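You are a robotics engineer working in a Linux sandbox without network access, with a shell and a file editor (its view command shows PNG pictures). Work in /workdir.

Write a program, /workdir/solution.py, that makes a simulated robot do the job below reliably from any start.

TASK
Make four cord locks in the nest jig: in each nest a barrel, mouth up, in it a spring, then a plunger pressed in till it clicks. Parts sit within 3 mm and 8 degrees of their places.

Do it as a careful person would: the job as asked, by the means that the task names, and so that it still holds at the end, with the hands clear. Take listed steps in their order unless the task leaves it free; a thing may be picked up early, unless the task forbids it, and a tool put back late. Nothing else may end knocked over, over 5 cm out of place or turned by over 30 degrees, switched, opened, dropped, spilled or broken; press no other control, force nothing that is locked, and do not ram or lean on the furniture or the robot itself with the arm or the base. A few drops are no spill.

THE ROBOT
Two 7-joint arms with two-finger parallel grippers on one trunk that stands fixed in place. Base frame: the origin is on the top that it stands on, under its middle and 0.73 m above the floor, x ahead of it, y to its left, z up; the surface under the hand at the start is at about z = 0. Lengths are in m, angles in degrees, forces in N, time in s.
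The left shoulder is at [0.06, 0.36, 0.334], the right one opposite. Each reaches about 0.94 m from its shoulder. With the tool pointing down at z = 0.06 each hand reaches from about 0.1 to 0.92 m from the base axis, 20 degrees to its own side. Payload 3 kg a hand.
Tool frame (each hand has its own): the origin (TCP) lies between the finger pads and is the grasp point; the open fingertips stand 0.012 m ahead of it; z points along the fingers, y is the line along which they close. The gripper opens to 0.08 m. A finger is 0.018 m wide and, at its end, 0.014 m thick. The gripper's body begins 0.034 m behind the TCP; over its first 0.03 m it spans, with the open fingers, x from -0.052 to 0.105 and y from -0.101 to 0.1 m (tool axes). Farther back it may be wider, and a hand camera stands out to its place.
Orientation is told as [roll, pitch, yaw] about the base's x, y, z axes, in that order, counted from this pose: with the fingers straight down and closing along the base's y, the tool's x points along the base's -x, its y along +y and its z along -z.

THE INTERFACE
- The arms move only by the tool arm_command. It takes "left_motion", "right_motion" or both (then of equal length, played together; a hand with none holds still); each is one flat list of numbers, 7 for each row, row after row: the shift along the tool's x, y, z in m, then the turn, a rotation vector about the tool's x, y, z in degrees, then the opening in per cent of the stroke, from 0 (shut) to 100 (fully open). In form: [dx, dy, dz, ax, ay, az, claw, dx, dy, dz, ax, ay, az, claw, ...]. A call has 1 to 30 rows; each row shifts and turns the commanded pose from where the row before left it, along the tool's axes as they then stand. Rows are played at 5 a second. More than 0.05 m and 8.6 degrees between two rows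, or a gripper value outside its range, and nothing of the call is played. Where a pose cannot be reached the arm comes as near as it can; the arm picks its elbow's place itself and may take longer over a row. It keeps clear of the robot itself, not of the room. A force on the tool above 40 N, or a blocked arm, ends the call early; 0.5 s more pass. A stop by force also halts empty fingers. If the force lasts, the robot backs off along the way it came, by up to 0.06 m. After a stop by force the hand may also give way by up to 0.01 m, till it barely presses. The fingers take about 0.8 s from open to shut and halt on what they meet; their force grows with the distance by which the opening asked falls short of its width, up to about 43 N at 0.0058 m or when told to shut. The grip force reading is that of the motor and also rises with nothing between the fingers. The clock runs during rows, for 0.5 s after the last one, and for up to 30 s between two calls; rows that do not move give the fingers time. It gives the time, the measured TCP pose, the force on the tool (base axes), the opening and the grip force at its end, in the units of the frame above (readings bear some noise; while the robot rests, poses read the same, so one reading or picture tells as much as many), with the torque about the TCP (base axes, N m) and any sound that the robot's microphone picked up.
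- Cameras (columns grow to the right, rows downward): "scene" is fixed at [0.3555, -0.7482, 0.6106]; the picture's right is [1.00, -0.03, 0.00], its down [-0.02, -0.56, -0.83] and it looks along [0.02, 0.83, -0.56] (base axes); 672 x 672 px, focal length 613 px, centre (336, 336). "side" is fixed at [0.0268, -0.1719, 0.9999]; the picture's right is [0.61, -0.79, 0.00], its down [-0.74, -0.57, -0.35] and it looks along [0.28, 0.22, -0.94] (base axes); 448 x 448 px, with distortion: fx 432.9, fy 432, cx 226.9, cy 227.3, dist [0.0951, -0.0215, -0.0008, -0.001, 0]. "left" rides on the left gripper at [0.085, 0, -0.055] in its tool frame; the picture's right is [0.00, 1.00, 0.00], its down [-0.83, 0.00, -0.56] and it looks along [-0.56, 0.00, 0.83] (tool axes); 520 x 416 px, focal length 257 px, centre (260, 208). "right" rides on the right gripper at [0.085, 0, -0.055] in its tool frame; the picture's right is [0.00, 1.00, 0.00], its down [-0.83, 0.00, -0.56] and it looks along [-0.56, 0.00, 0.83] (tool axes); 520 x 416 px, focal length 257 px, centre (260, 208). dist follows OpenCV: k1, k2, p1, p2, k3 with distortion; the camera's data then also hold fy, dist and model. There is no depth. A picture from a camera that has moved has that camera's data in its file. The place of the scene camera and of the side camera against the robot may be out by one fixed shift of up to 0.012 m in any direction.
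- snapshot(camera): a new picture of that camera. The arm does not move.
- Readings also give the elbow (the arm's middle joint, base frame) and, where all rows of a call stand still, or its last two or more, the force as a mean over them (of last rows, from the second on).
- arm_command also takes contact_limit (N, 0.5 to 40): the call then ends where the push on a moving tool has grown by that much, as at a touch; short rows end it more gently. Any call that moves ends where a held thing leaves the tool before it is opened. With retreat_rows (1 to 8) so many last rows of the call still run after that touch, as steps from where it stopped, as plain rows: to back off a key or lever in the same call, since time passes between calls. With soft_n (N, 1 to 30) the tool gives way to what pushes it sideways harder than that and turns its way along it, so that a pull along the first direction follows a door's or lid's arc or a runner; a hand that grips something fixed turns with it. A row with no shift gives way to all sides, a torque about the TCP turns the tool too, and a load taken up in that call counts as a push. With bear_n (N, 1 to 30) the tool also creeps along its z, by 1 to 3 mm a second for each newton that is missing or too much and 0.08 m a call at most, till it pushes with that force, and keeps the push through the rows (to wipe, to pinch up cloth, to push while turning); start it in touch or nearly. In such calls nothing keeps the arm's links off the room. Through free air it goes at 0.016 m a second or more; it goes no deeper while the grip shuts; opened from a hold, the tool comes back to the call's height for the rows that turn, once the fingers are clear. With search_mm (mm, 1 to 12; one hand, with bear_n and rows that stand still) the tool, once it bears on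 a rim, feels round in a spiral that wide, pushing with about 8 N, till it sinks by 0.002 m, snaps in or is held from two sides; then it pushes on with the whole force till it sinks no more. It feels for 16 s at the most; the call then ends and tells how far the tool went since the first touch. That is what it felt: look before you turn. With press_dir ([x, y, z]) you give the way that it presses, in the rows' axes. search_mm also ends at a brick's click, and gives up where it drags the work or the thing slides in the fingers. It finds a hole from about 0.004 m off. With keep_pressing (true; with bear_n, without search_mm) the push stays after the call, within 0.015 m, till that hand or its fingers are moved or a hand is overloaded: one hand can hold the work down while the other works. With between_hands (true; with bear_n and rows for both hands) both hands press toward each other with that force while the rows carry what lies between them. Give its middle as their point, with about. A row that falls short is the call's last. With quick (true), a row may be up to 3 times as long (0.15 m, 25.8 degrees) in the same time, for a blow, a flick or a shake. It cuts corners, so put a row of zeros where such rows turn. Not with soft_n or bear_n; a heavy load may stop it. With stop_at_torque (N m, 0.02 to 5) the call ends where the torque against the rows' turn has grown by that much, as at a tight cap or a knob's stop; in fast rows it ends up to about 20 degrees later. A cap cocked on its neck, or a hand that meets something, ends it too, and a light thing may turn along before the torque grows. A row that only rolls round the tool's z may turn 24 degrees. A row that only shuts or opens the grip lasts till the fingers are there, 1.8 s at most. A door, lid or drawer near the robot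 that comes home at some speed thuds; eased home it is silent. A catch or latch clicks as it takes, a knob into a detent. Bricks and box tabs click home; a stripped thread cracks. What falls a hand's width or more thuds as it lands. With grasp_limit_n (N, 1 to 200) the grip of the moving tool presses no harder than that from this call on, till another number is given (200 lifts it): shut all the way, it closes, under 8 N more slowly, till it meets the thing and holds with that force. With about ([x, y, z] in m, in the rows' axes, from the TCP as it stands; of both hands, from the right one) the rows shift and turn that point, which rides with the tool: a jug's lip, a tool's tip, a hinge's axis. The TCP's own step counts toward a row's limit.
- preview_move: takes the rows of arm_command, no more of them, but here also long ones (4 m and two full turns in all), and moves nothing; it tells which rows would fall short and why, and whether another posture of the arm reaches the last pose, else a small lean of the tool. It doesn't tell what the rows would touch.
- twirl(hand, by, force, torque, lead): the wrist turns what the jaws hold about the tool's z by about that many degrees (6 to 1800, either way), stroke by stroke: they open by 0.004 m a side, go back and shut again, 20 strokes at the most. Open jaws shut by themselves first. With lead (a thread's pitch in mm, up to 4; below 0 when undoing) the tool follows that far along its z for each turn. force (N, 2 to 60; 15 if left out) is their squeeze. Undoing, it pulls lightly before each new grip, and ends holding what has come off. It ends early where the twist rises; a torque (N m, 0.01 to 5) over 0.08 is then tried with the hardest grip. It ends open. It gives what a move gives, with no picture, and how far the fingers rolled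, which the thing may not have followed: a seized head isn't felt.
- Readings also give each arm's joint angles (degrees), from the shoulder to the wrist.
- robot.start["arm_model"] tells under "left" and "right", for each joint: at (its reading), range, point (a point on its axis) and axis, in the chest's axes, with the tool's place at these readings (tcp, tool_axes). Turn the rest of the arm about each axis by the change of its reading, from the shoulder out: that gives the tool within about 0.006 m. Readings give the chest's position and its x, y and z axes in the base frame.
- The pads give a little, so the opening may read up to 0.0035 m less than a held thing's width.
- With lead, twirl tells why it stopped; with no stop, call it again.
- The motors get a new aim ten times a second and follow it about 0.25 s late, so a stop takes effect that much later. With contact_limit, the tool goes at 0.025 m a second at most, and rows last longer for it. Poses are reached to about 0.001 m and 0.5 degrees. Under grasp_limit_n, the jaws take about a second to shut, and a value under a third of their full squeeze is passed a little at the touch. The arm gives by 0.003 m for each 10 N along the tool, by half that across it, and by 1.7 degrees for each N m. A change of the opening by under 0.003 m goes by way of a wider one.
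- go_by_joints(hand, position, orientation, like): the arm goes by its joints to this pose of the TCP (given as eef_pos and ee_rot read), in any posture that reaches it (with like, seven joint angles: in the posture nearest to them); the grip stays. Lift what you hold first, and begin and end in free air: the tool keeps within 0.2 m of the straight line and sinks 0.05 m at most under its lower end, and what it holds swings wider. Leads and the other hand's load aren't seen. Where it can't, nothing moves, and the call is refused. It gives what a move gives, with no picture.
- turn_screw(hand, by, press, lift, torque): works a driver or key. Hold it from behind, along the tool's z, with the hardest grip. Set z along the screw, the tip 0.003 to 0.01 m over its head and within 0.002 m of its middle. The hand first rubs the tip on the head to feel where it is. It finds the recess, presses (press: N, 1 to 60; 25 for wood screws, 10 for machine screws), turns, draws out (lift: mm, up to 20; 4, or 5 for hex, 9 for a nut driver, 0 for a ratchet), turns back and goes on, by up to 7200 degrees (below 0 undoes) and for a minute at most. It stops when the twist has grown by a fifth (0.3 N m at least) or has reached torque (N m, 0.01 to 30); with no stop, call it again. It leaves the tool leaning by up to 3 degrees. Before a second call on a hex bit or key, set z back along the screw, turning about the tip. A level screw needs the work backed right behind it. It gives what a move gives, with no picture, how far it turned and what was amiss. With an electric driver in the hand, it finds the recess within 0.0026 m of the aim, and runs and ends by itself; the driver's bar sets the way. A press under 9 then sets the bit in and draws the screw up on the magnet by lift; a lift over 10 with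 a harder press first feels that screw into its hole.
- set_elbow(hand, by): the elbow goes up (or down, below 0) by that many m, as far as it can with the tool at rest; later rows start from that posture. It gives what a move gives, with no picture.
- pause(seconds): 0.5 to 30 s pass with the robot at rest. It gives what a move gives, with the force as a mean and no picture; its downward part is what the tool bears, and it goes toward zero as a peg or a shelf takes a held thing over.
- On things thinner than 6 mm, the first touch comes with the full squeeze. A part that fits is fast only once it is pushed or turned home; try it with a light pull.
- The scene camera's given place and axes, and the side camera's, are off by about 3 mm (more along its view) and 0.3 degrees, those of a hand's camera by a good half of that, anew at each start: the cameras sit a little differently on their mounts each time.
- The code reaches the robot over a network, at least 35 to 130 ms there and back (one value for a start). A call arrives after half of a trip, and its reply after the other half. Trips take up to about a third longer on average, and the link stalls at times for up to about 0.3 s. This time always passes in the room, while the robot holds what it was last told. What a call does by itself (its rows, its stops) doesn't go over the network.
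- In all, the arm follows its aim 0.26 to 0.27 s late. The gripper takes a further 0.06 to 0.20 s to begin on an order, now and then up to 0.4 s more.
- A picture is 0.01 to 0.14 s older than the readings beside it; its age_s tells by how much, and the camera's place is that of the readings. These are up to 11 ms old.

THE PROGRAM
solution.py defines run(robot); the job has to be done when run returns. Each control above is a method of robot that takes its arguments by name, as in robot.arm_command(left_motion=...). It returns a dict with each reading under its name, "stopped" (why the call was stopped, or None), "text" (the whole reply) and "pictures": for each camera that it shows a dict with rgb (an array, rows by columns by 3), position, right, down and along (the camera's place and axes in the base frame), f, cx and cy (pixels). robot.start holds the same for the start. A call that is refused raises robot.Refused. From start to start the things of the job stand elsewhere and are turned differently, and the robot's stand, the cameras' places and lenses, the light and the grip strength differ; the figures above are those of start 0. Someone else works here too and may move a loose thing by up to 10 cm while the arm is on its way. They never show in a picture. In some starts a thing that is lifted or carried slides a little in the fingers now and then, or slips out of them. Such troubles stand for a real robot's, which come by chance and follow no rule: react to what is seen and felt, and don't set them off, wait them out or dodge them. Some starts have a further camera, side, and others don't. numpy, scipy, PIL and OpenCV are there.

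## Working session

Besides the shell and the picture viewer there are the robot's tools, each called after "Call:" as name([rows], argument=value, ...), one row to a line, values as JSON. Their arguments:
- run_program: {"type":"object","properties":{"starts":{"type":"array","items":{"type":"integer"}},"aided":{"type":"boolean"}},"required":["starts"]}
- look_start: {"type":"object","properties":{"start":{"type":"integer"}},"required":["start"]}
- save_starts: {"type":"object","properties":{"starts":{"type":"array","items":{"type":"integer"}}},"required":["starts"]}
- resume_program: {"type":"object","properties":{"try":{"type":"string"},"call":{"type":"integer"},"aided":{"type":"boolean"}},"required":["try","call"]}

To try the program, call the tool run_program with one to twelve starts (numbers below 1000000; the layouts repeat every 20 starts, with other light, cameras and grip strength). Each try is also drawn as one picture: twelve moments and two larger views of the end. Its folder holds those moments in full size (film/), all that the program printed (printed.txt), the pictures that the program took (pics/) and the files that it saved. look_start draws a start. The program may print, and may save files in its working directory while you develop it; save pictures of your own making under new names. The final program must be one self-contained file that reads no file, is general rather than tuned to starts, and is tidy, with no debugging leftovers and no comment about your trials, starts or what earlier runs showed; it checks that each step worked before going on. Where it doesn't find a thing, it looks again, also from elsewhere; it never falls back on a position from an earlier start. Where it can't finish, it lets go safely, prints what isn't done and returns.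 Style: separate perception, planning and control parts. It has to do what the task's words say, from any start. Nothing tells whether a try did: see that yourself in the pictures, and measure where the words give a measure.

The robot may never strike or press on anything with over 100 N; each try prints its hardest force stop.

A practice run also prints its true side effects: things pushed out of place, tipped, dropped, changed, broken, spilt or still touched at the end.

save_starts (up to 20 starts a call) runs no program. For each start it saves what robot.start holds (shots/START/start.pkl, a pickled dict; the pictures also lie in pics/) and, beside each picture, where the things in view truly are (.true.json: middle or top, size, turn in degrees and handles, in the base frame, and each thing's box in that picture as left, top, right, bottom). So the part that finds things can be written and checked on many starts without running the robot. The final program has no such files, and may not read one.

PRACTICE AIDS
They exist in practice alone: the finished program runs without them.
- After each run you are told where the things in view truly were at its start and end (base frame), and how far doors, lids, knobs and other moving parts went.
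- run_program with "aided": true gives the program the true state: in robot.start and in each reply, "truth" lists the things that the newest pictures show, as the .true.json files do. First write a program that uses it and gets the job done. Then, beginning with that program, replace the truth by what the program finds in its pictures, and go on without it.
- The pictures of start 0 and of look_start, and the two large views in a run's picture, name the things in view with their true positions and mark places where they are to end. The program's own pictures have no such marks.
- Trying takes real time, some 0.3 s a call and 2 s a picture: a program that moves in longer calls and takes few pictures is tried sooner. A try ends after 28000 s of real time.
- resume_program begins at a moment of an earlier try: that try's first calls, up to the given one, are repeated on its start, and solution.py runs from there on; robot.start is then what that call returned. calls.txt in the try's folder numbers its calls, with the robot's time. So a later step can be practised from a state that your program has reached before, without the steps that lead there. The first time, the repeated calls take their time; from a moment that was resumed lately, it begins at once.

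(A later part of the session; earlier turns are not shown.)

Call:
run_program(starts=[150,121,133,128,116,131,127], aided=true)

```text
start 150: the program ran to its end; ended at 1001 s after 639 calls; force stops 0; side effects: none; picture: runs/019_start150/film.png
truly, at the start (base frame, m): big ball barrel middle [0.174, -0.122, 0.012], turned -146.0 degrees; big ball barrel middle [0.387, 0.062, 0.012], turned 40.0 degrees; short steel spring middle [0.433, -0.165, 0.003], turned 148.0 degrees; big ball barrel middle [0.353, 0.319, 0.012], turned 67.0 degrees; big ball barrel middle [0.38, 0.271, 0.012], turned -163.0 degrees; short steel spring middle [0.278, -0.268, 0.003], turned 20.0 degrees; big plunger middle [0.233, 0.004, 0.01], turned -64.0 degrees; big plunger middle [0.389, -0.29, 0.01], turned -45.0 degrees; big plunger middle [0.235, -0.063, 0.01], turned -170.0 degrees; big plunger middle [0.355, -0.115, 0.01], turned 168.0 degrees; set of cord locks leaflet middle [0.568, 0.111, 0.133], turned -75.0 degrees; palm press leaflet middle [0.554, -0.54, 0.133], turned -90.0 degrees; spacer sleeve middle [0.375, -0.34, 0.038], turned 90.0 degrees; spacer sleeve middle [0.375, -0.4, 0.038], turned 90.0 degrees; short steel spring coils middle [0.433, -0.165, 0.01], slid to 0.0 (shut 0.0, open 0.007); short steel spring coils middle [0.397, 0.109, 0.01], slid to 0.0 (shut 0.0, open 0.007)
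truly, at the end (base frame, m): big ball barrel middle [0.305, 0.067, 0.02], turned -79.0 degrees; big ball barrel middle [0.305, -0.023, 0.02], turned 63.0 degrees; big ball barrel middle [0.305, -0.068, 0.02], turned 19.0 degrees; big ball barrel middle [0.305, 0.023, 0.02], turned -3.0 degrees; short steel spring middle [0.305, 0.068, 0.014], turned 75.0 degrees; big plunger middle [0.305, -0.068, 0.033], turned -49.0 degrees; big plunger middle [0.305, 0.067, 0.033], turned 124.0 degrees; big plunger middle [0.305, -0.023, 0.033], turned -126.0 degrees; big plunger middle [0.305, 0.023, 0.033], turned 124.0 degrees; palm press leaflet middle [0.554, -0.54, 0.133], turned -90.0 degrees; spacer sleeve middle [0.375, -0.4, 0.038], turned 90.0 degrees; spacer sleeve middle [0.375, -0.34, 0.038], turned 90.0 degrees; steel ram middle [0.38, -0.755, 0.057], turned 90.0 degrees; black thumb nut middle [0.315, -0.395, 0.008], turned 90.0 degrees; funnel and spout holder middle [0.335, 0.69, 0.009], turned -90.0 degrees; green press bridge middle [0.315, -0.68, 0.012], turned 0.0 degrees
truly, parts that move: short steel spring coils slides from 0 (shut) to 7 (open) mm: 0 at the start, 0 to 0.5 on the way, 0.3 at the end
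All four cord locks are made.

start 121: the program ran to its end; ended at 925 s after 571 calls; force stops 0; side effects: none; picture: runs/019_start121/film.png
truly, at the start (base frame, m): big ball barrel middle [0.294, 0.137, 0.016], turned 79.0 degrees; short steel spring middle [0.388, -0.202, 0.003], turned -13.0 degrees; big ball barrel middle [0.398, 0.207, 0.012], turned 71.0 degrees; big ball barrel middle [0.379, -0.12, 0.012], turned -19.0 degrees; big ball barrel middle [0.179, -0.014, 0.012], turned 45.0 degrees; short steel spring middle [0.409, -0.406, 0.003], turned 102.0 degrees; big plunger middle [0.201, -0.122, 0.01], turned 138.0 degrees; big plunger middle [0.257, -0.085, 0.01], turned 22.0 degrees; big plunger middle [0.206, -0.165, 0.01], turned -29.0 degrees; big plunger middle [0.407, -0.061, 0.01], turned -167.0 degrees; set of cord locks leaflet middle [0.587, -0.082, 0.133], turned -98.0 degrees; spacer sleeve middle [0.375, -0.44, 0.038], turned 90.0 degrees; short steel spring coils middle [0.388, -0.202, 0.01], slid to 0.0 (shut 0.0, open 0.007); spring and plunger holder middle [0.33, -0.295, 0.006], turned -90.0 degrees; short steel spring coils middle [0.409, -0.406, 0.01], slid to 0.0 (shut 0.0, open 0.007); short steel spring coils middle [0.407, -0.166, 0.01], slid to 0.0 (shut 0.0, open 0.007)
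truly, at the end (base frame, m): big ball barrel middle [0.305, -0.033, 0.02], turned 80.0 degrees; big ball barrel middle [0.305, -0.123, 0.02], turned -16.0 degrees; big ball barrel middle [0.305, -0.167, 0.02], turned 20.0 degrees; big ball barrel middle [0.305, -0.077, 0.02], turned 74.0 degrees; big plunger middle [0.305, -0.167, 0.033], turned 94.0 degrees; big plunger middle [0.305, -0.033, 0.033], turned 23.0 degrees; big plunger middle [0.305, -0.123, 0.033], turned 47.0 degrees; big plunger middle [0.305, -0.077, 0.033], turned 102.0 degrees; spacer sleeve middle [0.375, -0.5, 0.038], turned 90.0 degrees; palm press leaflet middle [0.554, -0.64, 0.133], turned -90.0 degrees; spacer sleeve middle [0.375, -0.44, 0.038], turned 90.0 degrees; black thumb nut middle [0.315, -0.495, 0.008], turned 90.0 degrees; funnel and spout holder middle [0.335, 0.59, 0.009], turned -90.0 degrees; brass nest die middle [0.255, -0.505, 0.01], turned 90.0 degrees; black thumb nut middle [0.27, -0.44, 0.008], turned 90.0 degrees; spring and plunger holder middle [0.33, -0.295, 0.006], turned -90.0 degrees
truly, parts that move: short steel spring coils slides from 0 (shut) to 7 (open) mm: 0 at the start, 0 to 0.5 on the way, 0.3 at the end
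All four cord locks are made.

start 133: the program ran to its end; ended at 1133 s after 720 calls; force stops 0; side effects: none; picture: runs/019_start133/film.png
truly, at the start (base frame, m): big ball barrel middle [0.234, 0.299, 0.012], turned -120.0 degrees; short steel spring middle [0.054, -0.122, 0.003], turned 125.0 degrees; big ball barrel middle [0.217, 0.115, 0.012], turned -93.0 degrees; short steel spring middle [0.375, -0.032, 0.003], turned 120.0 degrees; big ball barrel middle [0.177, 0.267, 0.012], turned -22.0 degrees; short steel spring middle [0.437, -0.07, 0.003], turned 69.0 degrees; big ball barrel middle [0.217, -0.003, 0.012], turned 167.0 degrees; short steel spring middle [0.123, -0.123, 0.003], turned -135.0 degrees; big plunger middle [0.327, -0.327, 0.01], turned 32.0 degrees; big plunger middle [0.172, 0.027, 0.01], turned 121.0 degrees; big plunger middle [0.387, -0.28, 0.01], turned -161.0 degrees; big plunger middle [0.391, 0.076, 0.01], turned 3.0 degrees; set of cord locks leaflet middle [0.579, 0.062, 0.133], turned -88.0 degrees; short steel spring coils middle [0.437, -0.07, 0.01], slid to 0.0 (shut 0.0, open 0.007); short steel spring coils middle [0.375, -0.032, 0.01], slid to 0.0 (shut 0.0, open 0.007); red barrel tray middle [0.315, 0.195, 0.006], turned -90.0 degrees
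truly, at the end (base frame, m): big ball barrel middle [0.305, 0.067, 0.02], turned -161.0 degrees; short steel spring middle [0.305, 0.021, 0.014], turned 81.0 degrees; big ball barrel middle [0.305, 0.022, 0.02], turned -112.0 degrees; big ball barrel middle [0.305, -0.068, 0.02], turned 3.0 degrees; short steel spring middle [0.304, -0.024, 0.014], turned 113.0 degrees; big ball barrel middle [0.305, -0.023, 0.02], turned 136.0 degrees; big plunger middle [0.305, -0.023, 0.033], turned 2.0 degrees; big plunger middle [0.305, 0.067, 0.033], turned 76.0 degrees; big plunger middle [0.305, 0.022, 0.033], turned -26.0 degrees; big plunger middle [0.305, -0.068, 0.033], turned -57.0 degrees; palm press leaflet middle [0.554, -0.54, 0.133], turned -90.0 degrees; spacer sleeve middle [0.375, -0.4, 0.038], turned 90.0 degrees; spacer sleeve middle [0.375, -0.34, 0.038], turned 90.0 degrees; steel ram middle [0.38, -0.755, 0.057], turned 90.0 degrees; black thumb nut middle [0.315, -0.395, 0.008], turned 90.0 degrees; funnel and spout holder middle [0.335, 0.69, 0.009], turned -90.0 degrees
truly, parts that move: short steel spring coils slides from 0 (shut) to 7 (open) mm: 0 at the start, 0 to 0.5 on the way, 0.3 at the end
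All four cord locks are made.

start 128: the program ran to its end; ended at 792 s after 523 calls; force stops 0; side effects: none; picture: runs/019_start128/film.png
truly, at the start (base frame, m): big ball barrel middle [0.49, 0.279, 0.012], turned -34.0 degrees; big ball barrel middle [0.35, -0.109, 0.012], turned 124.0 degrees; short steel spring middle [0.382, -0.004, 0.003], turned 38.0 degrees; big ball barrel middle [0.112, 0.229, 0.012], turned 28.0 degrees; big ball barrel middle [0.178, 0.073, 0.012], turned 66.0 degrees; big plunger middle [0.241, -0.003, 0.01], turned -117.0 degrees; big plunger middle [0.192, 0.014, 0.01], turned 69.0 degrees; big plunger middle [0.183, -0.037, 0.01], turned -41.0 degrees; big plunger middle [0.158, -0.084, 0.01], turned 26.0 degrees; set of cord locks leaflet middle [0.591, -0.011, 0.133], turned -88.0 degrees; short steel spring coils middle [0.372, -0.059, 0.01], slid to 0.0 (shut 0.0, open 0.007); funnel and spout holder middle [0.335, 0.69, 0.009], turned -90.0 degrees; spring and plunger holder middle [0.33, -0.195, 0.006], turned -90.0 degrees; red barrel tray middle [0.315, 0.195, 0.006], turned -90.0 degrees; yellow inlet funnel middle [0.335, 0.76, 0.031], turned 90.0 degrees; spacer sleeve middle [0.375, -0.34, 0.038], turned 90.0 degrees
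truly, at the end (base frame, m): big ball barrel middle [0.305, -0.068, 0.02], turned -78.0 degrees; big ball barrel middle [0.305, -0.023, 0.02], turned 141.0 degrees; big ball barrel middle [0.304, 0.067, 0.02], turned 169.0 degrees; big ball barrel middle [0.305, 0.022, 0.02], turned -95.0 degrees; big plunger middle [0.305, -0.068, 0.033], turned -71.0 degrees; big plunger middle [0.305, -0.023, 0.033], turned 99.0 degrees; big plunger middle [0.305, 0.022, 0.033], turned -12.0 degrees; big plunger middle [0.304, 0.067, 0.033], turned -35.0 degrees; palm press leaflet middle [0.554, -0.54, 0.133], turned -90.0 degrees; spacer sleeve middle [0.375, -0.4, 0.038], turned 90.0 degrees; spacer sleeve middle [0.375, -0.34, 0.038], turned 90.0 degrees; steel ram middle [0.38, -0.755, 0.057], turned 90.0 degrees; black thumb nut middle [0.315, -0.395, 0.008], turned 90.0 degrees; funnel and spout holder middle [0.335, 0.69, 0.009], turned -90.0 degrees; green press bridge middle [0.315, -0.68, 0.012], turned 0.0 degrees; yellow inlet funnel middle [0.335, 0.76, 0.031], turned 90.0 degrees
truly, parts that move: short steel spring coils slides from 0 (shut) to 7 (open) mm: 0 at the start, 0 to 3.6 on the way, 0.3 at the end
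All four cord locks are made.

start 116: the program ran to its end; ended at 989 s after 567 calls; force stops 0; side effects: none; picture: runs/019_start116/film.png
truly, at the start (base frame, m): big ball barrel middle [0.383, -0.074, 0.012], turned -133.0 degrees; short steel spring middle [0.191, -0.02, 0.003], turned -18.0 degrees; big ball barrel middle [0.182, -0.207, 0.012], turned -172.0 degrees; short steel spring middle [0.483, -0.336, 0.003], turned -176.0 degrees; big ball barrel middle [0.347, 0.084, 0.016], turned 149.0 degrees; short steel spring middle [0.47, -0.398, 0.003], turned -52.0 degrees; big ball barrel middle [0.249, -0.179, 0.012], turned -48.0 degrees; short steel spring middle [0.382, -0.031, 0.003], turned -82.0 degrees; big plunger middle [0.391, -0.201, 0.01], turned -11.0 degrees; big plunger middle [0.262, -0.058, 0.01], turned -107.0 degrees; big plunger middle [0.395, -0.12, 0.01], turned -69.0 degrees; big plunger middle [0.201, -0.067, 0.01], turned 97.0 degrees; spacer sleeve middle [0.375, -0.5, 0.038], turned 90.0 degrees; spacer sleeve middle [0.375, -0.44, 0.038], turned 90.0 degrees; palm press leaflet middle [0.554, -0.64, 0.133], turned -90.0 degrees; set of cord locks leaflet middle [0.544, -0.1, 0.133], turned -90.0 degrees
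truly, at the end (base frame, m): big ball barrel middle [0.305, -0.168, 0.02], turned 127.0 degrees; big ball barrel middle [0.305, -0.077, 0.02], turned 173.0 degrees; big ball barrel middle [0.306, -0.033, 0.02], turned 114.0 degrees; short steel spring middle [0.306, -0.122, 0.014], turned -67.0 degrees; big ball barrel middle [0.306, -0.122, 0.02], turned -3.0 degrees; big plunger middle [0.306, -0.122, 0.033], turned -56.0 degrees; big plunger middle [0.305, -0.168, 0.033], turned 120.0 degrees; big plunger middle [0.306, -0.033, 0.033], turned 175.0 degrees; big plunger middle [0.305, -0.077, 0.033], turned 141.0 degrees; spacer sleeve middle [0.375, -0.5, 0.038], turned 90.0 degrees; palm press leaflet middle [0.554, -0.64, 0.133], turned -90.0 degrees; spacer sleeve middle [0.375, -0.44, 0.038], turned 90.0 degrees; yellow inlet funnel middle [0.335, 0.66, 0.031], turned 90.0 degrees; funnel and spout holder middle [0.335, 0.59, 0.009], turned -90.0 degrees; black thumb nut middle [0.315, -0.495, 0.008], turned 90.0 degrees; brass nest die middle [0.255, -0.505, 0.01], turned 90.0 degrees
truly, parts that move: short steel spring coils slides from 0 (shut) to 7 (open) mm: 0 at the start, 0 to 0.5 on the way, 0.3 at the end
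All four cord locks are made.

start 131: the program ran to its end; ended at 1145 s after 722 calls; force stops 0; side effects: none; picture: runs/019_start131/film.png
truly, at the start (base frame, m): big ball barrel middle [0.24, -0.06, 0.012], turned 9.0 degrees; short steel spring middle [0.354, -0.278, 0.003], turned -28.0 degrees; big ball barrel middle [0.149, -0.063, 0.012], turned 143.0 degrees; short steel spring middle [0.291, 0.136, 0.01], turned 134.0 degrees; big ball barrel middle [0.214, 0.006, 0.012], turned 11.0 degrees; short steel spring middle [0.229, -0.155, 0.003], turned -36.0 degrees; big ball barrel middle [0.235, 0.217, 0.016], turned -115.0 degrees; short steel spring middle [0.363, -0.083, 0.003], turned -154.0 degrees; big plunger middle [0.197, -0.207, 0.01], turned 177.0 degrees; big plunger middle [0.399, 0.086, 0.01], turned -20.0 degrees; big plunger middle [0.396, -0.016, 0.01], turned -54.0 degrees; big plunger middle [0.156, -0.24, 0.01], turned -148.0 degrees; set of cord locks leaflet middle [0.562, 0.011, 0.133], turned -96.0 degrees; short steel spring coils middle [0.363, -0.083, 0.01], slid to 0.0 (shut 0.0, open 0.007); spring and plunger holder middle [0.33, -0.195, 0.006], turned -90.0 degrees; spacer sleeve middle [0.375, -0.34, 0.038], turned 90.0 degrees
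truly, at the end (base frame, m): big ball barrel middle [0.305, 0.068, 0.02], turned 99.0 degrees; big ball barrel middle [0.304, -0.023, 0.02], turned 96.0 degrees; short steel spring middle [0.305, -0.022, 0.02], turned 132.0 degrees; big ball barrel middle [0.305, -0.067, 0.02], turned 11.0 degrees; big ball barrel middle [0.304, 0.023, 0.02], turned -146.0 degrees; big plunger middle [0.304, -0.023, 0.033], turned 147.0 degrees; big plunger middle [0.305, -0.067, 0.033], turned -65.0 degrees; big plunger middle [0.304, 0.023, 0.033], turned -180.0 degrees; big plunger middle [0.305, 0.068, 0.033], turned 92.0 degrees; palm press leaflet middle [0.554, -0.54, 0.133], turned -90.0 degrees; spacer sleeve middle [0.375, -0.4, 0.038], turned 90.0 degrees; spacer sleeve middle [0.375, -0.34, 0.038], turned 90.0 degrees; steel ram middle [0.38, -0.755, 0.057], turned 90.0 degrees; black thumb nut middle [0.315, -0.395, 0.008], turned 90.0 degrees; funnel and spout holder middle [0.335, 0.69, 0.009], turned -90.0 degrees; green press bridge middle [0.315, -0.68, 0.012], turned 0.0 degrees
truly, parts that move: short steel spring coils slides from 0 (shut) to 7 (open) mm: 0 at the start, 0 to 0.5 on the way, 0.3 at the end
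All four cord locks are made.

start 127: the program ran to its end; ended at 867 s after 543 calls; force stops 0; side effects: none; picture: runs/019_start127/film.png
truly, at the start (base frame, m): big ball barrel middle [0.23, 0.035, 0.012], turned -110.0 degrees; short steel spring middle [0.198, -0.133, 0.003], turned 161.0 degrees; big ball barrel middle [0.409, -0.01, 0.012], turned 86.0 degrees; big ball barrel middle [0.384, 0.284, 0.012], turned 24.0 degrees; big ball barrel middle [0.213, -0.034, 0.012], turned 130.0 degrees; big plunger middle [0.374, -0.083, 0.01], turned 27.0 degrees; big plunger middle [0.404, 0.038, 0.01], turned -78.0 degrees; big plunger middle [0.131, -0.255, 0.01], turned -143.0 degrees; big plunger middle [0.483, -0.233, 0.01], turned 74.0 degrees; set of cord locks leaflet middle [0.585, 0.025, 0.133], turned -101.0 degrees; spacer sleeve middle [0.375, -0.34, 0.038], turned 90.0 degrees; spacer sleeve middle [0.375, -0.4, 0.038], turned 90.0 degrees; palm press leaflet middle [0.554, -0.54, 0.133], turned -90.0 degrees; spring and plunger holder middle [0.33, -0.195, 0.006], turned -90.0 degrees; black thumb nut middle [0.315, -0.395, 0.008], turned 90.0 degrees; black thumb nut middle [0.27, -0.34, 0.008], turned 90.0 degrees
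truly, at the end (base frame, m): big ball barrel middle [0.305, -0.023, 0.02], turned -125.0 degrees; big ball barrel middle [0.305, -0.068, 0.02], turned 56.0 degrees; big ball barrel middle [0.304, 0.023, 0.02], turned -23.0 degrees; big ball barrel middle [0.305, 0.068, 0.02], turned -26.0 degrees; big plunger middle [0.305, -0.068, 0.033], turned -3.0 degrees; big plunger middle [0.305, -0.023, 0.033], turned -123.0 degrees; big plunger middle [0.305, 0.068, 0.033], turned -157.0 degrees; big plunger middle [0.304, 0.023, 0.033], turned 92.0 degrees; palm press leaflet middle [0.554, -0.54, 0.133], turned -90.0 degrees; spacer sleeve middle [0.375, -0.4, 0.038], turned 90.0 degrees; spacer sleeve middle [0.375, -0.34, 0.038], turned 90.0 degrees; steel ram middle [0.38, -0.755, 0.057], turned 90.0 degrees; black thumb nut middle [0.315, -0.395, 0.008], turned 90.0 degrees; funnel and spout holder middle [0.335, 0.69, 0.009], turned -90.0 degrees; green press bridge middle [0.315, -0.68, 0.012], turned 0.0 degrees; brass nest die middle [0.255, -0.405, 0.01], turned 90.0 degrees
truly, parts that move: short steel spring coils slides from 0 (shut) to 7 (open) mm: 0 at the start, 0 to 0.5 on the way, 0.3 at the end
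All four cord locks are made.
```

```bash
cd /workdir && ls && wc -l src/*.py
```

```text
all.txt
dev
out.txt
pics
runs
shots
solution.py
src
start0
v
   92 src/00_head.py
  235 src/10_view.py
  102 src/11_jig.py
  259 src/12_parts.py
  125 src/13_scene.py
  108 src/14_close.py
  109 src/20_kin.py
   94 src/21_space.py
  230 src/22_plan.py
  170 src/23_grasp.py
   95 src/24_task.py
  153 src/30_arm.py
  332 src/31_job.py
 2104 total
```

```bash
cd /workdir && cat src/00_head.py src/10_view.py src/11_jig.py
```

```text
"""Assembles four cord locks (barrel, spring, plunger) in the nest jig.

The file has four parts: geometry, perception, planning and control.
Lengths are in m and forces in N. Angles are in degrees, except for joint angles (radians).
"""
import itertools
import re
from contextlib import contextmanager, suppress
from dataclasses import dataclass, field, replace
from functools import cache, cached_property

import cv2
import numpy as np
from scipy import ndimage
from scipy.optimize import least_squares
from scipy.spatial.transform import Rotation

# ======================================================================================
# Geometry
# ======================================================================================

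UP = np.array([0.0, 0.0, 1.0])
TOOL_DOWN = np.diag([-1.0, 1.0, -1.0])
STROKE = 0.08
FINGER_TIP = 0.012
FINGER_HALF_WIDTH = 0.009


def unit(v):
    return v / np.linalg.norm(v, axis=-1, keepdims=True)


def angle_between(a, b):
    return np.degrees(np.arccos(np.clip(np.dot(a, b), -1.0, 1.0)))


def apart(a, b):
    """Horizontal distance between two points."""
    return np.hypot(a[0] - b[0], a[1] - b[1])


@dataclass(frozen=True, eq=False)
class Pose:
    """A frame: its origin p, and its axes as the columns of R."""
    p: np.ndarray
    R: np.ndarray

    @staticmethod
    def from_reading(position, roll_pitch_yaw):
        turn = Rotation.from_euler("xyz", roll_pitch_yaw, degrees=True).as_matrix()
        return Pose(np.array(position, float), turn @ TOOL_DOWN)

    @staticmethod
    def leaning(position, yaw, lean):
        """A tool pose with level jaws; a positive lean raises the camera's side."""
        return Pose.from_reading(position, [0.0, lean, yaw])

    def roll_pitch_yaw(self):
        return Rotation.from_matrix(self.R @ TOOL_DOWN).as_euler("xyz", degrees=True)

    def outward(self, points):
        return np.asarray(points) @ self.R.T + self.p

    def inward(self, points):
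        return (np.asarray(points) - self.p) @ self.R

    def shifted(self, by):
        return Pose(self.p + by, self.R)


def circle(count):
    angles = np.arange(count) * 2 * np.pi / count
    return np.column_stack([np.cos(angles), np.sin(angles), 0 * angles])


def direction(tilt, heading):
    tilt, heading = np.radians([tilt, heading])
    return np.array([np.sin(tilt) * np.cos(heading), np.sin(tilt) * np.sin(heading), np.cos(tilt)])


def box_corners(xs, ys, zs):
    return np.array(list(itertools.product(xs, ys, zs)))


def finger_hulls(opening):
    """Corners of the convex pieces of both fingers, in the tool frame."""
    # Cross sections from the tip back: z, half width, inner face and outer face.
    sections = [(FINGER_TIP, 0.009, 0.0, 0.0142), (-0.007, 0.009, 0.0, 0.0155),
                (-0.024, 0.0105, 0.004, 0.0265), (-0.036, 0.0105, 0.004, 0.0265)]
    cuts = [box_corners((-w, w), (inner, outer), (z,)) + [0, opening / 2, 0]
            for z, w, inner, outer in sections]
    return [np.vstack(pair) * [1, side, 1] for pair in zip(cuts, cuts[1:]) for side in (1, -1)]


# ======================================================================================
# Perception
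# ======================================================================================

BENCH_X, BENCH_Y = (-0.05, 0.75), (-0.7, 0.7)
CELL = 0.002
GRID_SHAPE = tuple(round((b - a) / CELL) for a, b in (BENCH_X, BENCH_Y))


def bench_grid(z, cell=CELL):
    """Points of a level grid over the bench: rows run along x, columns along y."""
    xs, ys = (np.arange(round((b - a) / cell)) * cell + a for a, b in (BENCH_X, BENCH_Y))
    return np.stack(np.broadcast_arrays(xs[:, None], ys, z), -1).astype(np.float32)


def cells_of(points):
    """The points' indices in an array over the bench's grid."""
    cells = np.round((np.asarray(points)[..., :2] - [BENCH_X[0], BENCH_Y[0]]) / CELL).astype(int)
    return tuple(np.clip(cells[..., k], 0, GRID_SHAPE[k] - 1) for k in (0, 1))


def footprint(corners):
    """The cells of the bench's grid under a convex thing."""
    cells = (corners[:, 1::-1] - [BENCH_Y[0], BENCH_X[0]]) / CELL
    outline = cv2.convexHull(np.int32(cells * 16))
    return cv2.fillConvexPoly(np.zeros(GRID_SHAPE, np.uint8), outline, 1, shift=4) > 0


def disc(radius):
    size = 2 * int(round(radius)) + 1
    return cv2.getStructuringElement(cv2.MORPH_ELLIPSE, (size, size))


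def blur(image, sigma):
    return cv2.GaussianBlur(image.astype(np.float32), (0, 0), sigma)


def distance_to(mask):
    return cv2.distanceTransform(np.uint8(~mask), cv2.DIST_L2, 5).clip(0, 1e4)


def sample(image, pixels):
    """Values of an image at a two-dimensional array of (column, row) pairs; 0 outside it."""
    return cv2.remap(np.ascontiguousarray(image, np.float32), np.float32(pixels), None,
                     cv2.INTER_LINEAR)


@dataclass
class Camera:
    """What is learnt about a hand's camera.

    The rows of error are the offset of the arm's readings (base axes), and the shift and the
    turn of the camera on its mount (camera axes).
    """
    error: np.ndarray = field(default_factory=lambda: np.zeros((3, 3)))
    bench_hue: np.ndarray = field(default_factory=lambda: np.zeros(2))
    bench_grey: float = 160.0


@dataclass(frozen=True, eq=False)
class View:
    """A picture of a hand's camera, with the tool's state and the ground, once that is known."""
    picture: dict
    camera: Camera
    reading: Pose
    opening: float
    ground: "Ground | None" = None

    @property
    def tool(self):
        return self.reading.shifted(self.camera.error[0])

    @cached_property
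    def stated(self):
        axes = np.column_stack([self.picture[name] for name in ("right", "down", "along")])
        return Pose(np.array(self.picture["position"]), axes)

    @property
    def eye(self):
        offset, shift, turn = self.camera.error
        return Pose(self.stated.outward(shift) + offset, self.stated.R @ cv2.Rodrigues(turn)[0])

    @property
    def focal(self):
        return self.picture["f"]

    @cached_property
    def middle(self):
        return np.array([self.picture["cx"], self.picture["cy"]]) - 0.5

    @property
    def low_things(self):
        return self.ground.hulls if self.ground else ()

    def knowing(self, ground):
        return replace(self, ground=ground)

    def project(self, points):
        local = self.eye.inward(points)
        pixels = local[..., :2] * (self.focal / np.maximum(local[..., 2:], 1e-3)) + self.middle
        return np.clip(pixels, -5000, 5000)

    def on_level(self, pixels, z):
        """The points at height z that show at these pixels."""
        eye, flat = self.eye, (pixels - self.middle) / self.focal
        rays = np.column_stack([flat, np.ones(len(flat))]) @ eye.R.T
        return eye.p + rays * (z - eye.p[2]) / np.minimum(rays[:, 2:], -1e-3)

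    def pixel_size(self, point):
        return np.linalg.norm(point - self.stated.p) / self.focal

    def span(self, width):
        """About how many pixels a width on the bench spans; always an odd number."""
        return int(width * self.focal / (self.stated.p[2] - 0.015)) | 1

    def stencil(self, hulls, grow=0):
        """The pixels covered by convex things, each given by its corners."""
        mask = np.zeros(self.picture["rgb"].shape[:2], np.uint8)
        for corners in hulls:
            if self.eye.inward(corners)[:, 2].max() > 0.02:
                outline = cv2.convexHull(self.project(corners).round().astype(np.int32))
                cv2.fillConvexPoly(mask, outline, 1)
        return cv2.dilate(mask, disc(grow)) > 0

    def look_up(self, image, points, mask=None):
        """Values of an image at a two-dimensional array of points; NaN where they are not seen."""
        pixels = self.project(points)
        values = sample(image, pixels)
        values[sample(self.clear if mask is None else mask, pixels) < 0.99] = np.nan
        return values

    @cached_property
    def clear(self):
        """Where the own fingers do not block the picture."""
        fingers = [self.tool.outward(hull) for hull in finger_hulls(self.opening)]
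        return ~self.stencil(fingers, grow=3 if self.camera.error.any() else 9)

    @cached_property
    def bare(self):
        """Where the bench's own colour shows, lit or in shade, which is a little warmer."""
        shade = np.clip(np.log(self.camera.bench_grey / (self.grey + 1)), -0.2, 0.6)
        coldness, level = blur(self.coldness + 0.11 * shade, 0.8), 0.0
        plain = (coldness > -0.14) & (self.hue[..., 1] < 0.15)
        for _ in range(4):
            bare = plain & (coldness < level + 0.05)
            share, total = (cv2.blur(np.float32(x), (71, 71)) for x in (bare, bare * coldness))
            level = np.maximum(total, 0) / (share + 0.1)
        return cv2.morphologyEx(np.uint8(bare), cv2.MORPH_OPEN, disc(2)) > 0

    def large_things(self, fringe=0.0):
        """Where things much wider than any part show, less a fringe of that width."""
        cores = distance_to(self.bare | self.stencil(self.low_things)) > self.span(0.03)
        return distance_to(cores) <= self.span(0.03 - fringe) + 1

    @cached_property
    def unobstructed(self):
        """Where a part could show; it may stand in front of a large thing's fringe."""
        return self.clear & ~self.large_things(fringe=0.018)

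    @property
    def grey(self):
        return blur(self.picture["rgb"], 0.5).mean(2)

    @cached_property
    def raw_hue(self):
        """Log ratios of blue to green and of red to green, which shade hardly changes."""
        red, green, blue = cv2.split(np.log(blur(self.picture["rgb"], 0.8) + 4))
        return cv2.merge([blue - green, red - green])

    @property
    def hue(self):
        return self.raw_hue - np.float32(self.camera.bench_hue)

    @property
    def coldness(self):
        """How much nearer to grey than the bench each pixel is; wood and the tray lie below 0."""
        return self.hue @ np.float32([1, -0.5])

    @property
    def tone(self):
        """Log brightness, lowered where the colour is neutral: black plastic has a sheen."""
        red = blur(self.picture["rgb"][..., 0], 0.6)
        return np.log(red + 4) - 2 * np.clip(self.hue[..., 0], 0, 0.2)

    def hollows(self, image, width):
        """How far an image lies below its surroundings, in spots narrower than width."""
        window = np.ones((self.span(width),) * 2)
        return cv2.morphologyEx(cv2.medianBlur(image, 5), cv2.MORPH_CLOSE, window) - image

    @cached_property
    def darkness(self):
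        return self.hollows(self.tone, 0.046)

    @property
    def plastic(self):
        """Evidence of black plastic, from -1 to 1."""
        return np.clip((self.darkness - 0.8) / 0.35, -1, 1)

    @cached_property
    def wire(self):
        """Evidence of steel wire, from -1 to 1: its colour, and on the steel jig its glints."""
        cold = self.hollows(-self.coldness, 0.02)
        dim = self.hollows(np.log(blur(self.picture["rgb"][..., 2], 1.0) + 4), 0.03)
        glints = blur(cv2.morphologyEx(np.log(self.grey + 30), cv2.MORPH_TOPHAT, disc(2)),
                      self.span(0.012) / 10)
        return np.where(self.stencil(self.ground.jig.hulls()), (glints - 0.05) / 0.04,
                        np.minimum((cold - 0.085) / 0.06, (0.5 - dim) / 0.15)).clip(-1, 1)


def median_of_views(layers, least=1):
    """The median over views, leaving out NaN; 0 where fewer than least views see a point."""
    layers = np.stack(layers, -1)
    layers.sort(-1)
    count = np.isfinite(layers).sum(-1)
    lower, upper = (np.take_along_axis(layers, index[..., None], -1)[..., 0]
                    for index in (np.maximum(count - 1, 0) // 2, count // 2))
    return np.where(count >= least, (lower + upper) / 2, np.float32(0))


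def learn_bench_colour(camera, views):
    """Takes the prevailing colour of the ground in front of the robot for the bench's."""
    ground = bench_grid(0.0, 0.01)
    ground = ground[None, (np.abs(ground[..., 0] - 0.24) < 0.16) & (np.abs(ground[..., 1]) < 0.3)]
    colours = [view.look_up(np.dstack([view.raw_hue, view.grey]), ground)[0]
               for view in views if view.camera is camera]
    *camera.bench_hue, camera.bench_grey = np.nanmedian(np.vstack(colours), 0)


def views_of(spot, views, most=5):
    """The nearest views that show a spot."""
    around = spot + 0.012 * circle(8)[None]
    showing = [view for view in views if sample(view.unobstructed, view.project(around)).mean() > 0.7]
    return sorted(showing, key=lambda view: view.pixel_size(spot))[:most]


# ---- The jig, and the cameras' mounting errors ----------------------------------------

JIG_TOP, JIG_FLANGE_TOP, NEST_FLOOR = 0.017, 0.011, 0.008
JIG_HALF_WIDTH, JIG_HALF_LENGTH, JIG_FLANGE_END = 0.029, 0.0925, 0.117
NEST_RADIUS = 0.0133
NEST_OFFSETS = 0.045 * (np.arange(4) - 1.5)


@dataclass(frozen=True)
class Jig:
    x: float
    y: float
    yaw: float

    @property
    def frame(self):
        turn = Rotation.from_euler("z", self.yaw, degrees=True).as_matrix()
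        return Pose(np.array([self.x, self.y, 0.0]), turn)

    def nests(self, z=JIG_TOP):
        return self.frame.outward([[0, offset, z] for offset in NEST_OFFSETS])

    def hulls(self):
        sides = (-JIG_HALF_WIDTH, JIG_HALF_WIDTH)
        return [self.frame.outward(box_corners(sides, (-end, end), (0, top)))
                for end, top in ((JIG_FLANGE_END, JIG_FLANGE_TOP), (JIG_HALF_LENGTH, JIG_TOP))]


def find_jig(views):
    """The grey block with four pits in a row, to within a few mm; None if there is none."""
    cell = 0.003
    grid = bench_grid(JIG_TOP, cell)
    steel = median_of_views([v.look_up(np.clip(v.hue[..., 0] / 0.15, 0, 1), grid) for v in views], 2)
    light = median_of_views([v.look_up(np.log(v.grey + 4), grid) for v in views])
    pits = np.clip(cv2.morphologyEx(light, cv2.MORPH_CLOSE, disc(0.018 / cell)) - light, 0, 0.3) / 0.3
    reach = np.arange(-42, 43) * cell
    around = np.stack(np.broadcast_arrays(reach[:, None], reach, 0), -1)

    def contrast(image, inside, outside):
        return cv2.filter2D(image, -1, np.float32(inside / inside.sum() - outside / outside.sum()))

    best, jig = 0.2, None
    for yaw in range(-90, 90, 3):
        across, along, _ = np.abs(Jig(0, 0, yaw).frame.inward(around)).transpose(2, 0, 1)
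        off_nest = np.hypot(across, np.abs(along[..., None] - NEST_OFFSETS).min(-1)) - NEST_RADIUS
        off_block = np.maximum(across - JIG_HALF_WIDTH, along - JIG_FLANGE_END)
        score = (np.maximum(contrast(steel, off_block < 0, np.abs(off_block - 0.006) < 0.005), 0)
                 * contrast(pits, off_nest < 0, (off_nest > 0) & (off_block < -0.005)))
        if score.max() > best:
            best = score.max()
            jig = Jig(*grid[np.unravel_index(score.argmax(), score.shape)][:2].tolist(), yaw)
    return jig


def peak_places(profiles):
    """The place of each profile's maximum, to a fraction of a sample."""
    picks = np.clip(profiles.argmax(1), 1, profiles.shape[1] - 2)
    before, at, after = (profiles[np.arange(len(picks)), picks + d] for d in (-1, 0, 1))
    bend = np.minimum(before - 2 * at + after, -1e-9)
    return picks + np.clip(0.5 * (before - after) / bend, -1, 1)


def rim_pixels(view, centre, radius, window):
    """Pixels on the edge of a level, round hole that is darker than its rim."""
    step, spokes = 0.0002, circle(40)
    radii = radius + np.arange(-window, window, step)
    profiles = view.look_up(view.grey, centre + spokes[:, None] * radii[:, None])
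    slopes = ndimage.gaussian_filter1d(np.nan_to_num(profiles), 0.5 * view.pixel_size(centre) / step,
                                       axis=1, order=1)
    found = radii[0] + step * peak_places(slopes)
    return view.project(centre + spokes * found[:, None])[np.isfinite(profiles).all(1)]


def calibrate(views, jig):
    """Fits the cameras' errors and the jig's place to the nests' rims in close views.

    Returns the jig and the median misfit in pixels.
    """
    cameras = list({id(view.camera): view.camera for view in views}.values())
    usual = np.tile(np.repeat([0.001, 0.0002, 0.002, np.radians(0.2)], [2, 1, 3, 3]), len(cameras))

    def misfits(values):
        for camera, error in zip(cameras, values[3:].reshape(-1, 3, 3)):
            camera.error = error.copy()
        nests = Jig(*values[:3]).nests()
        errors = [np.tile(0.1 * values[3:] / usual, 50)]
        for view, pixels in zip(views, rims):
            off = np.linalg.norm(view.on_level(pixels, JIG_TOP)[:, None] - nests, axis=2).min(1)
            errors.append((off - NEST_RADIUS) / view.pixel_size(jig.frame.p))
        return np.concatenate(errors)

    best = np.r_[jig.x, jig.y, jig.yaw, np.ravel([camera.error for camera in cameras])]
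    for window in (0.007, 0.004, 0.002):
        rims = [np.vstack([rim_pixels(view, nest, NEST_RADIUS, window) for nest in jig.nests()])
                for view in views]
        best = least_squares(misfits, best, loss="cauchy", f_scale=150 * window,
                             x_scale=np.r_[0.001, 0.001, 1.0, usual]).x
        jig = Jig(*best[:3])
        left = np.median(np.abs(misfits(best)))
    return jig, left
```

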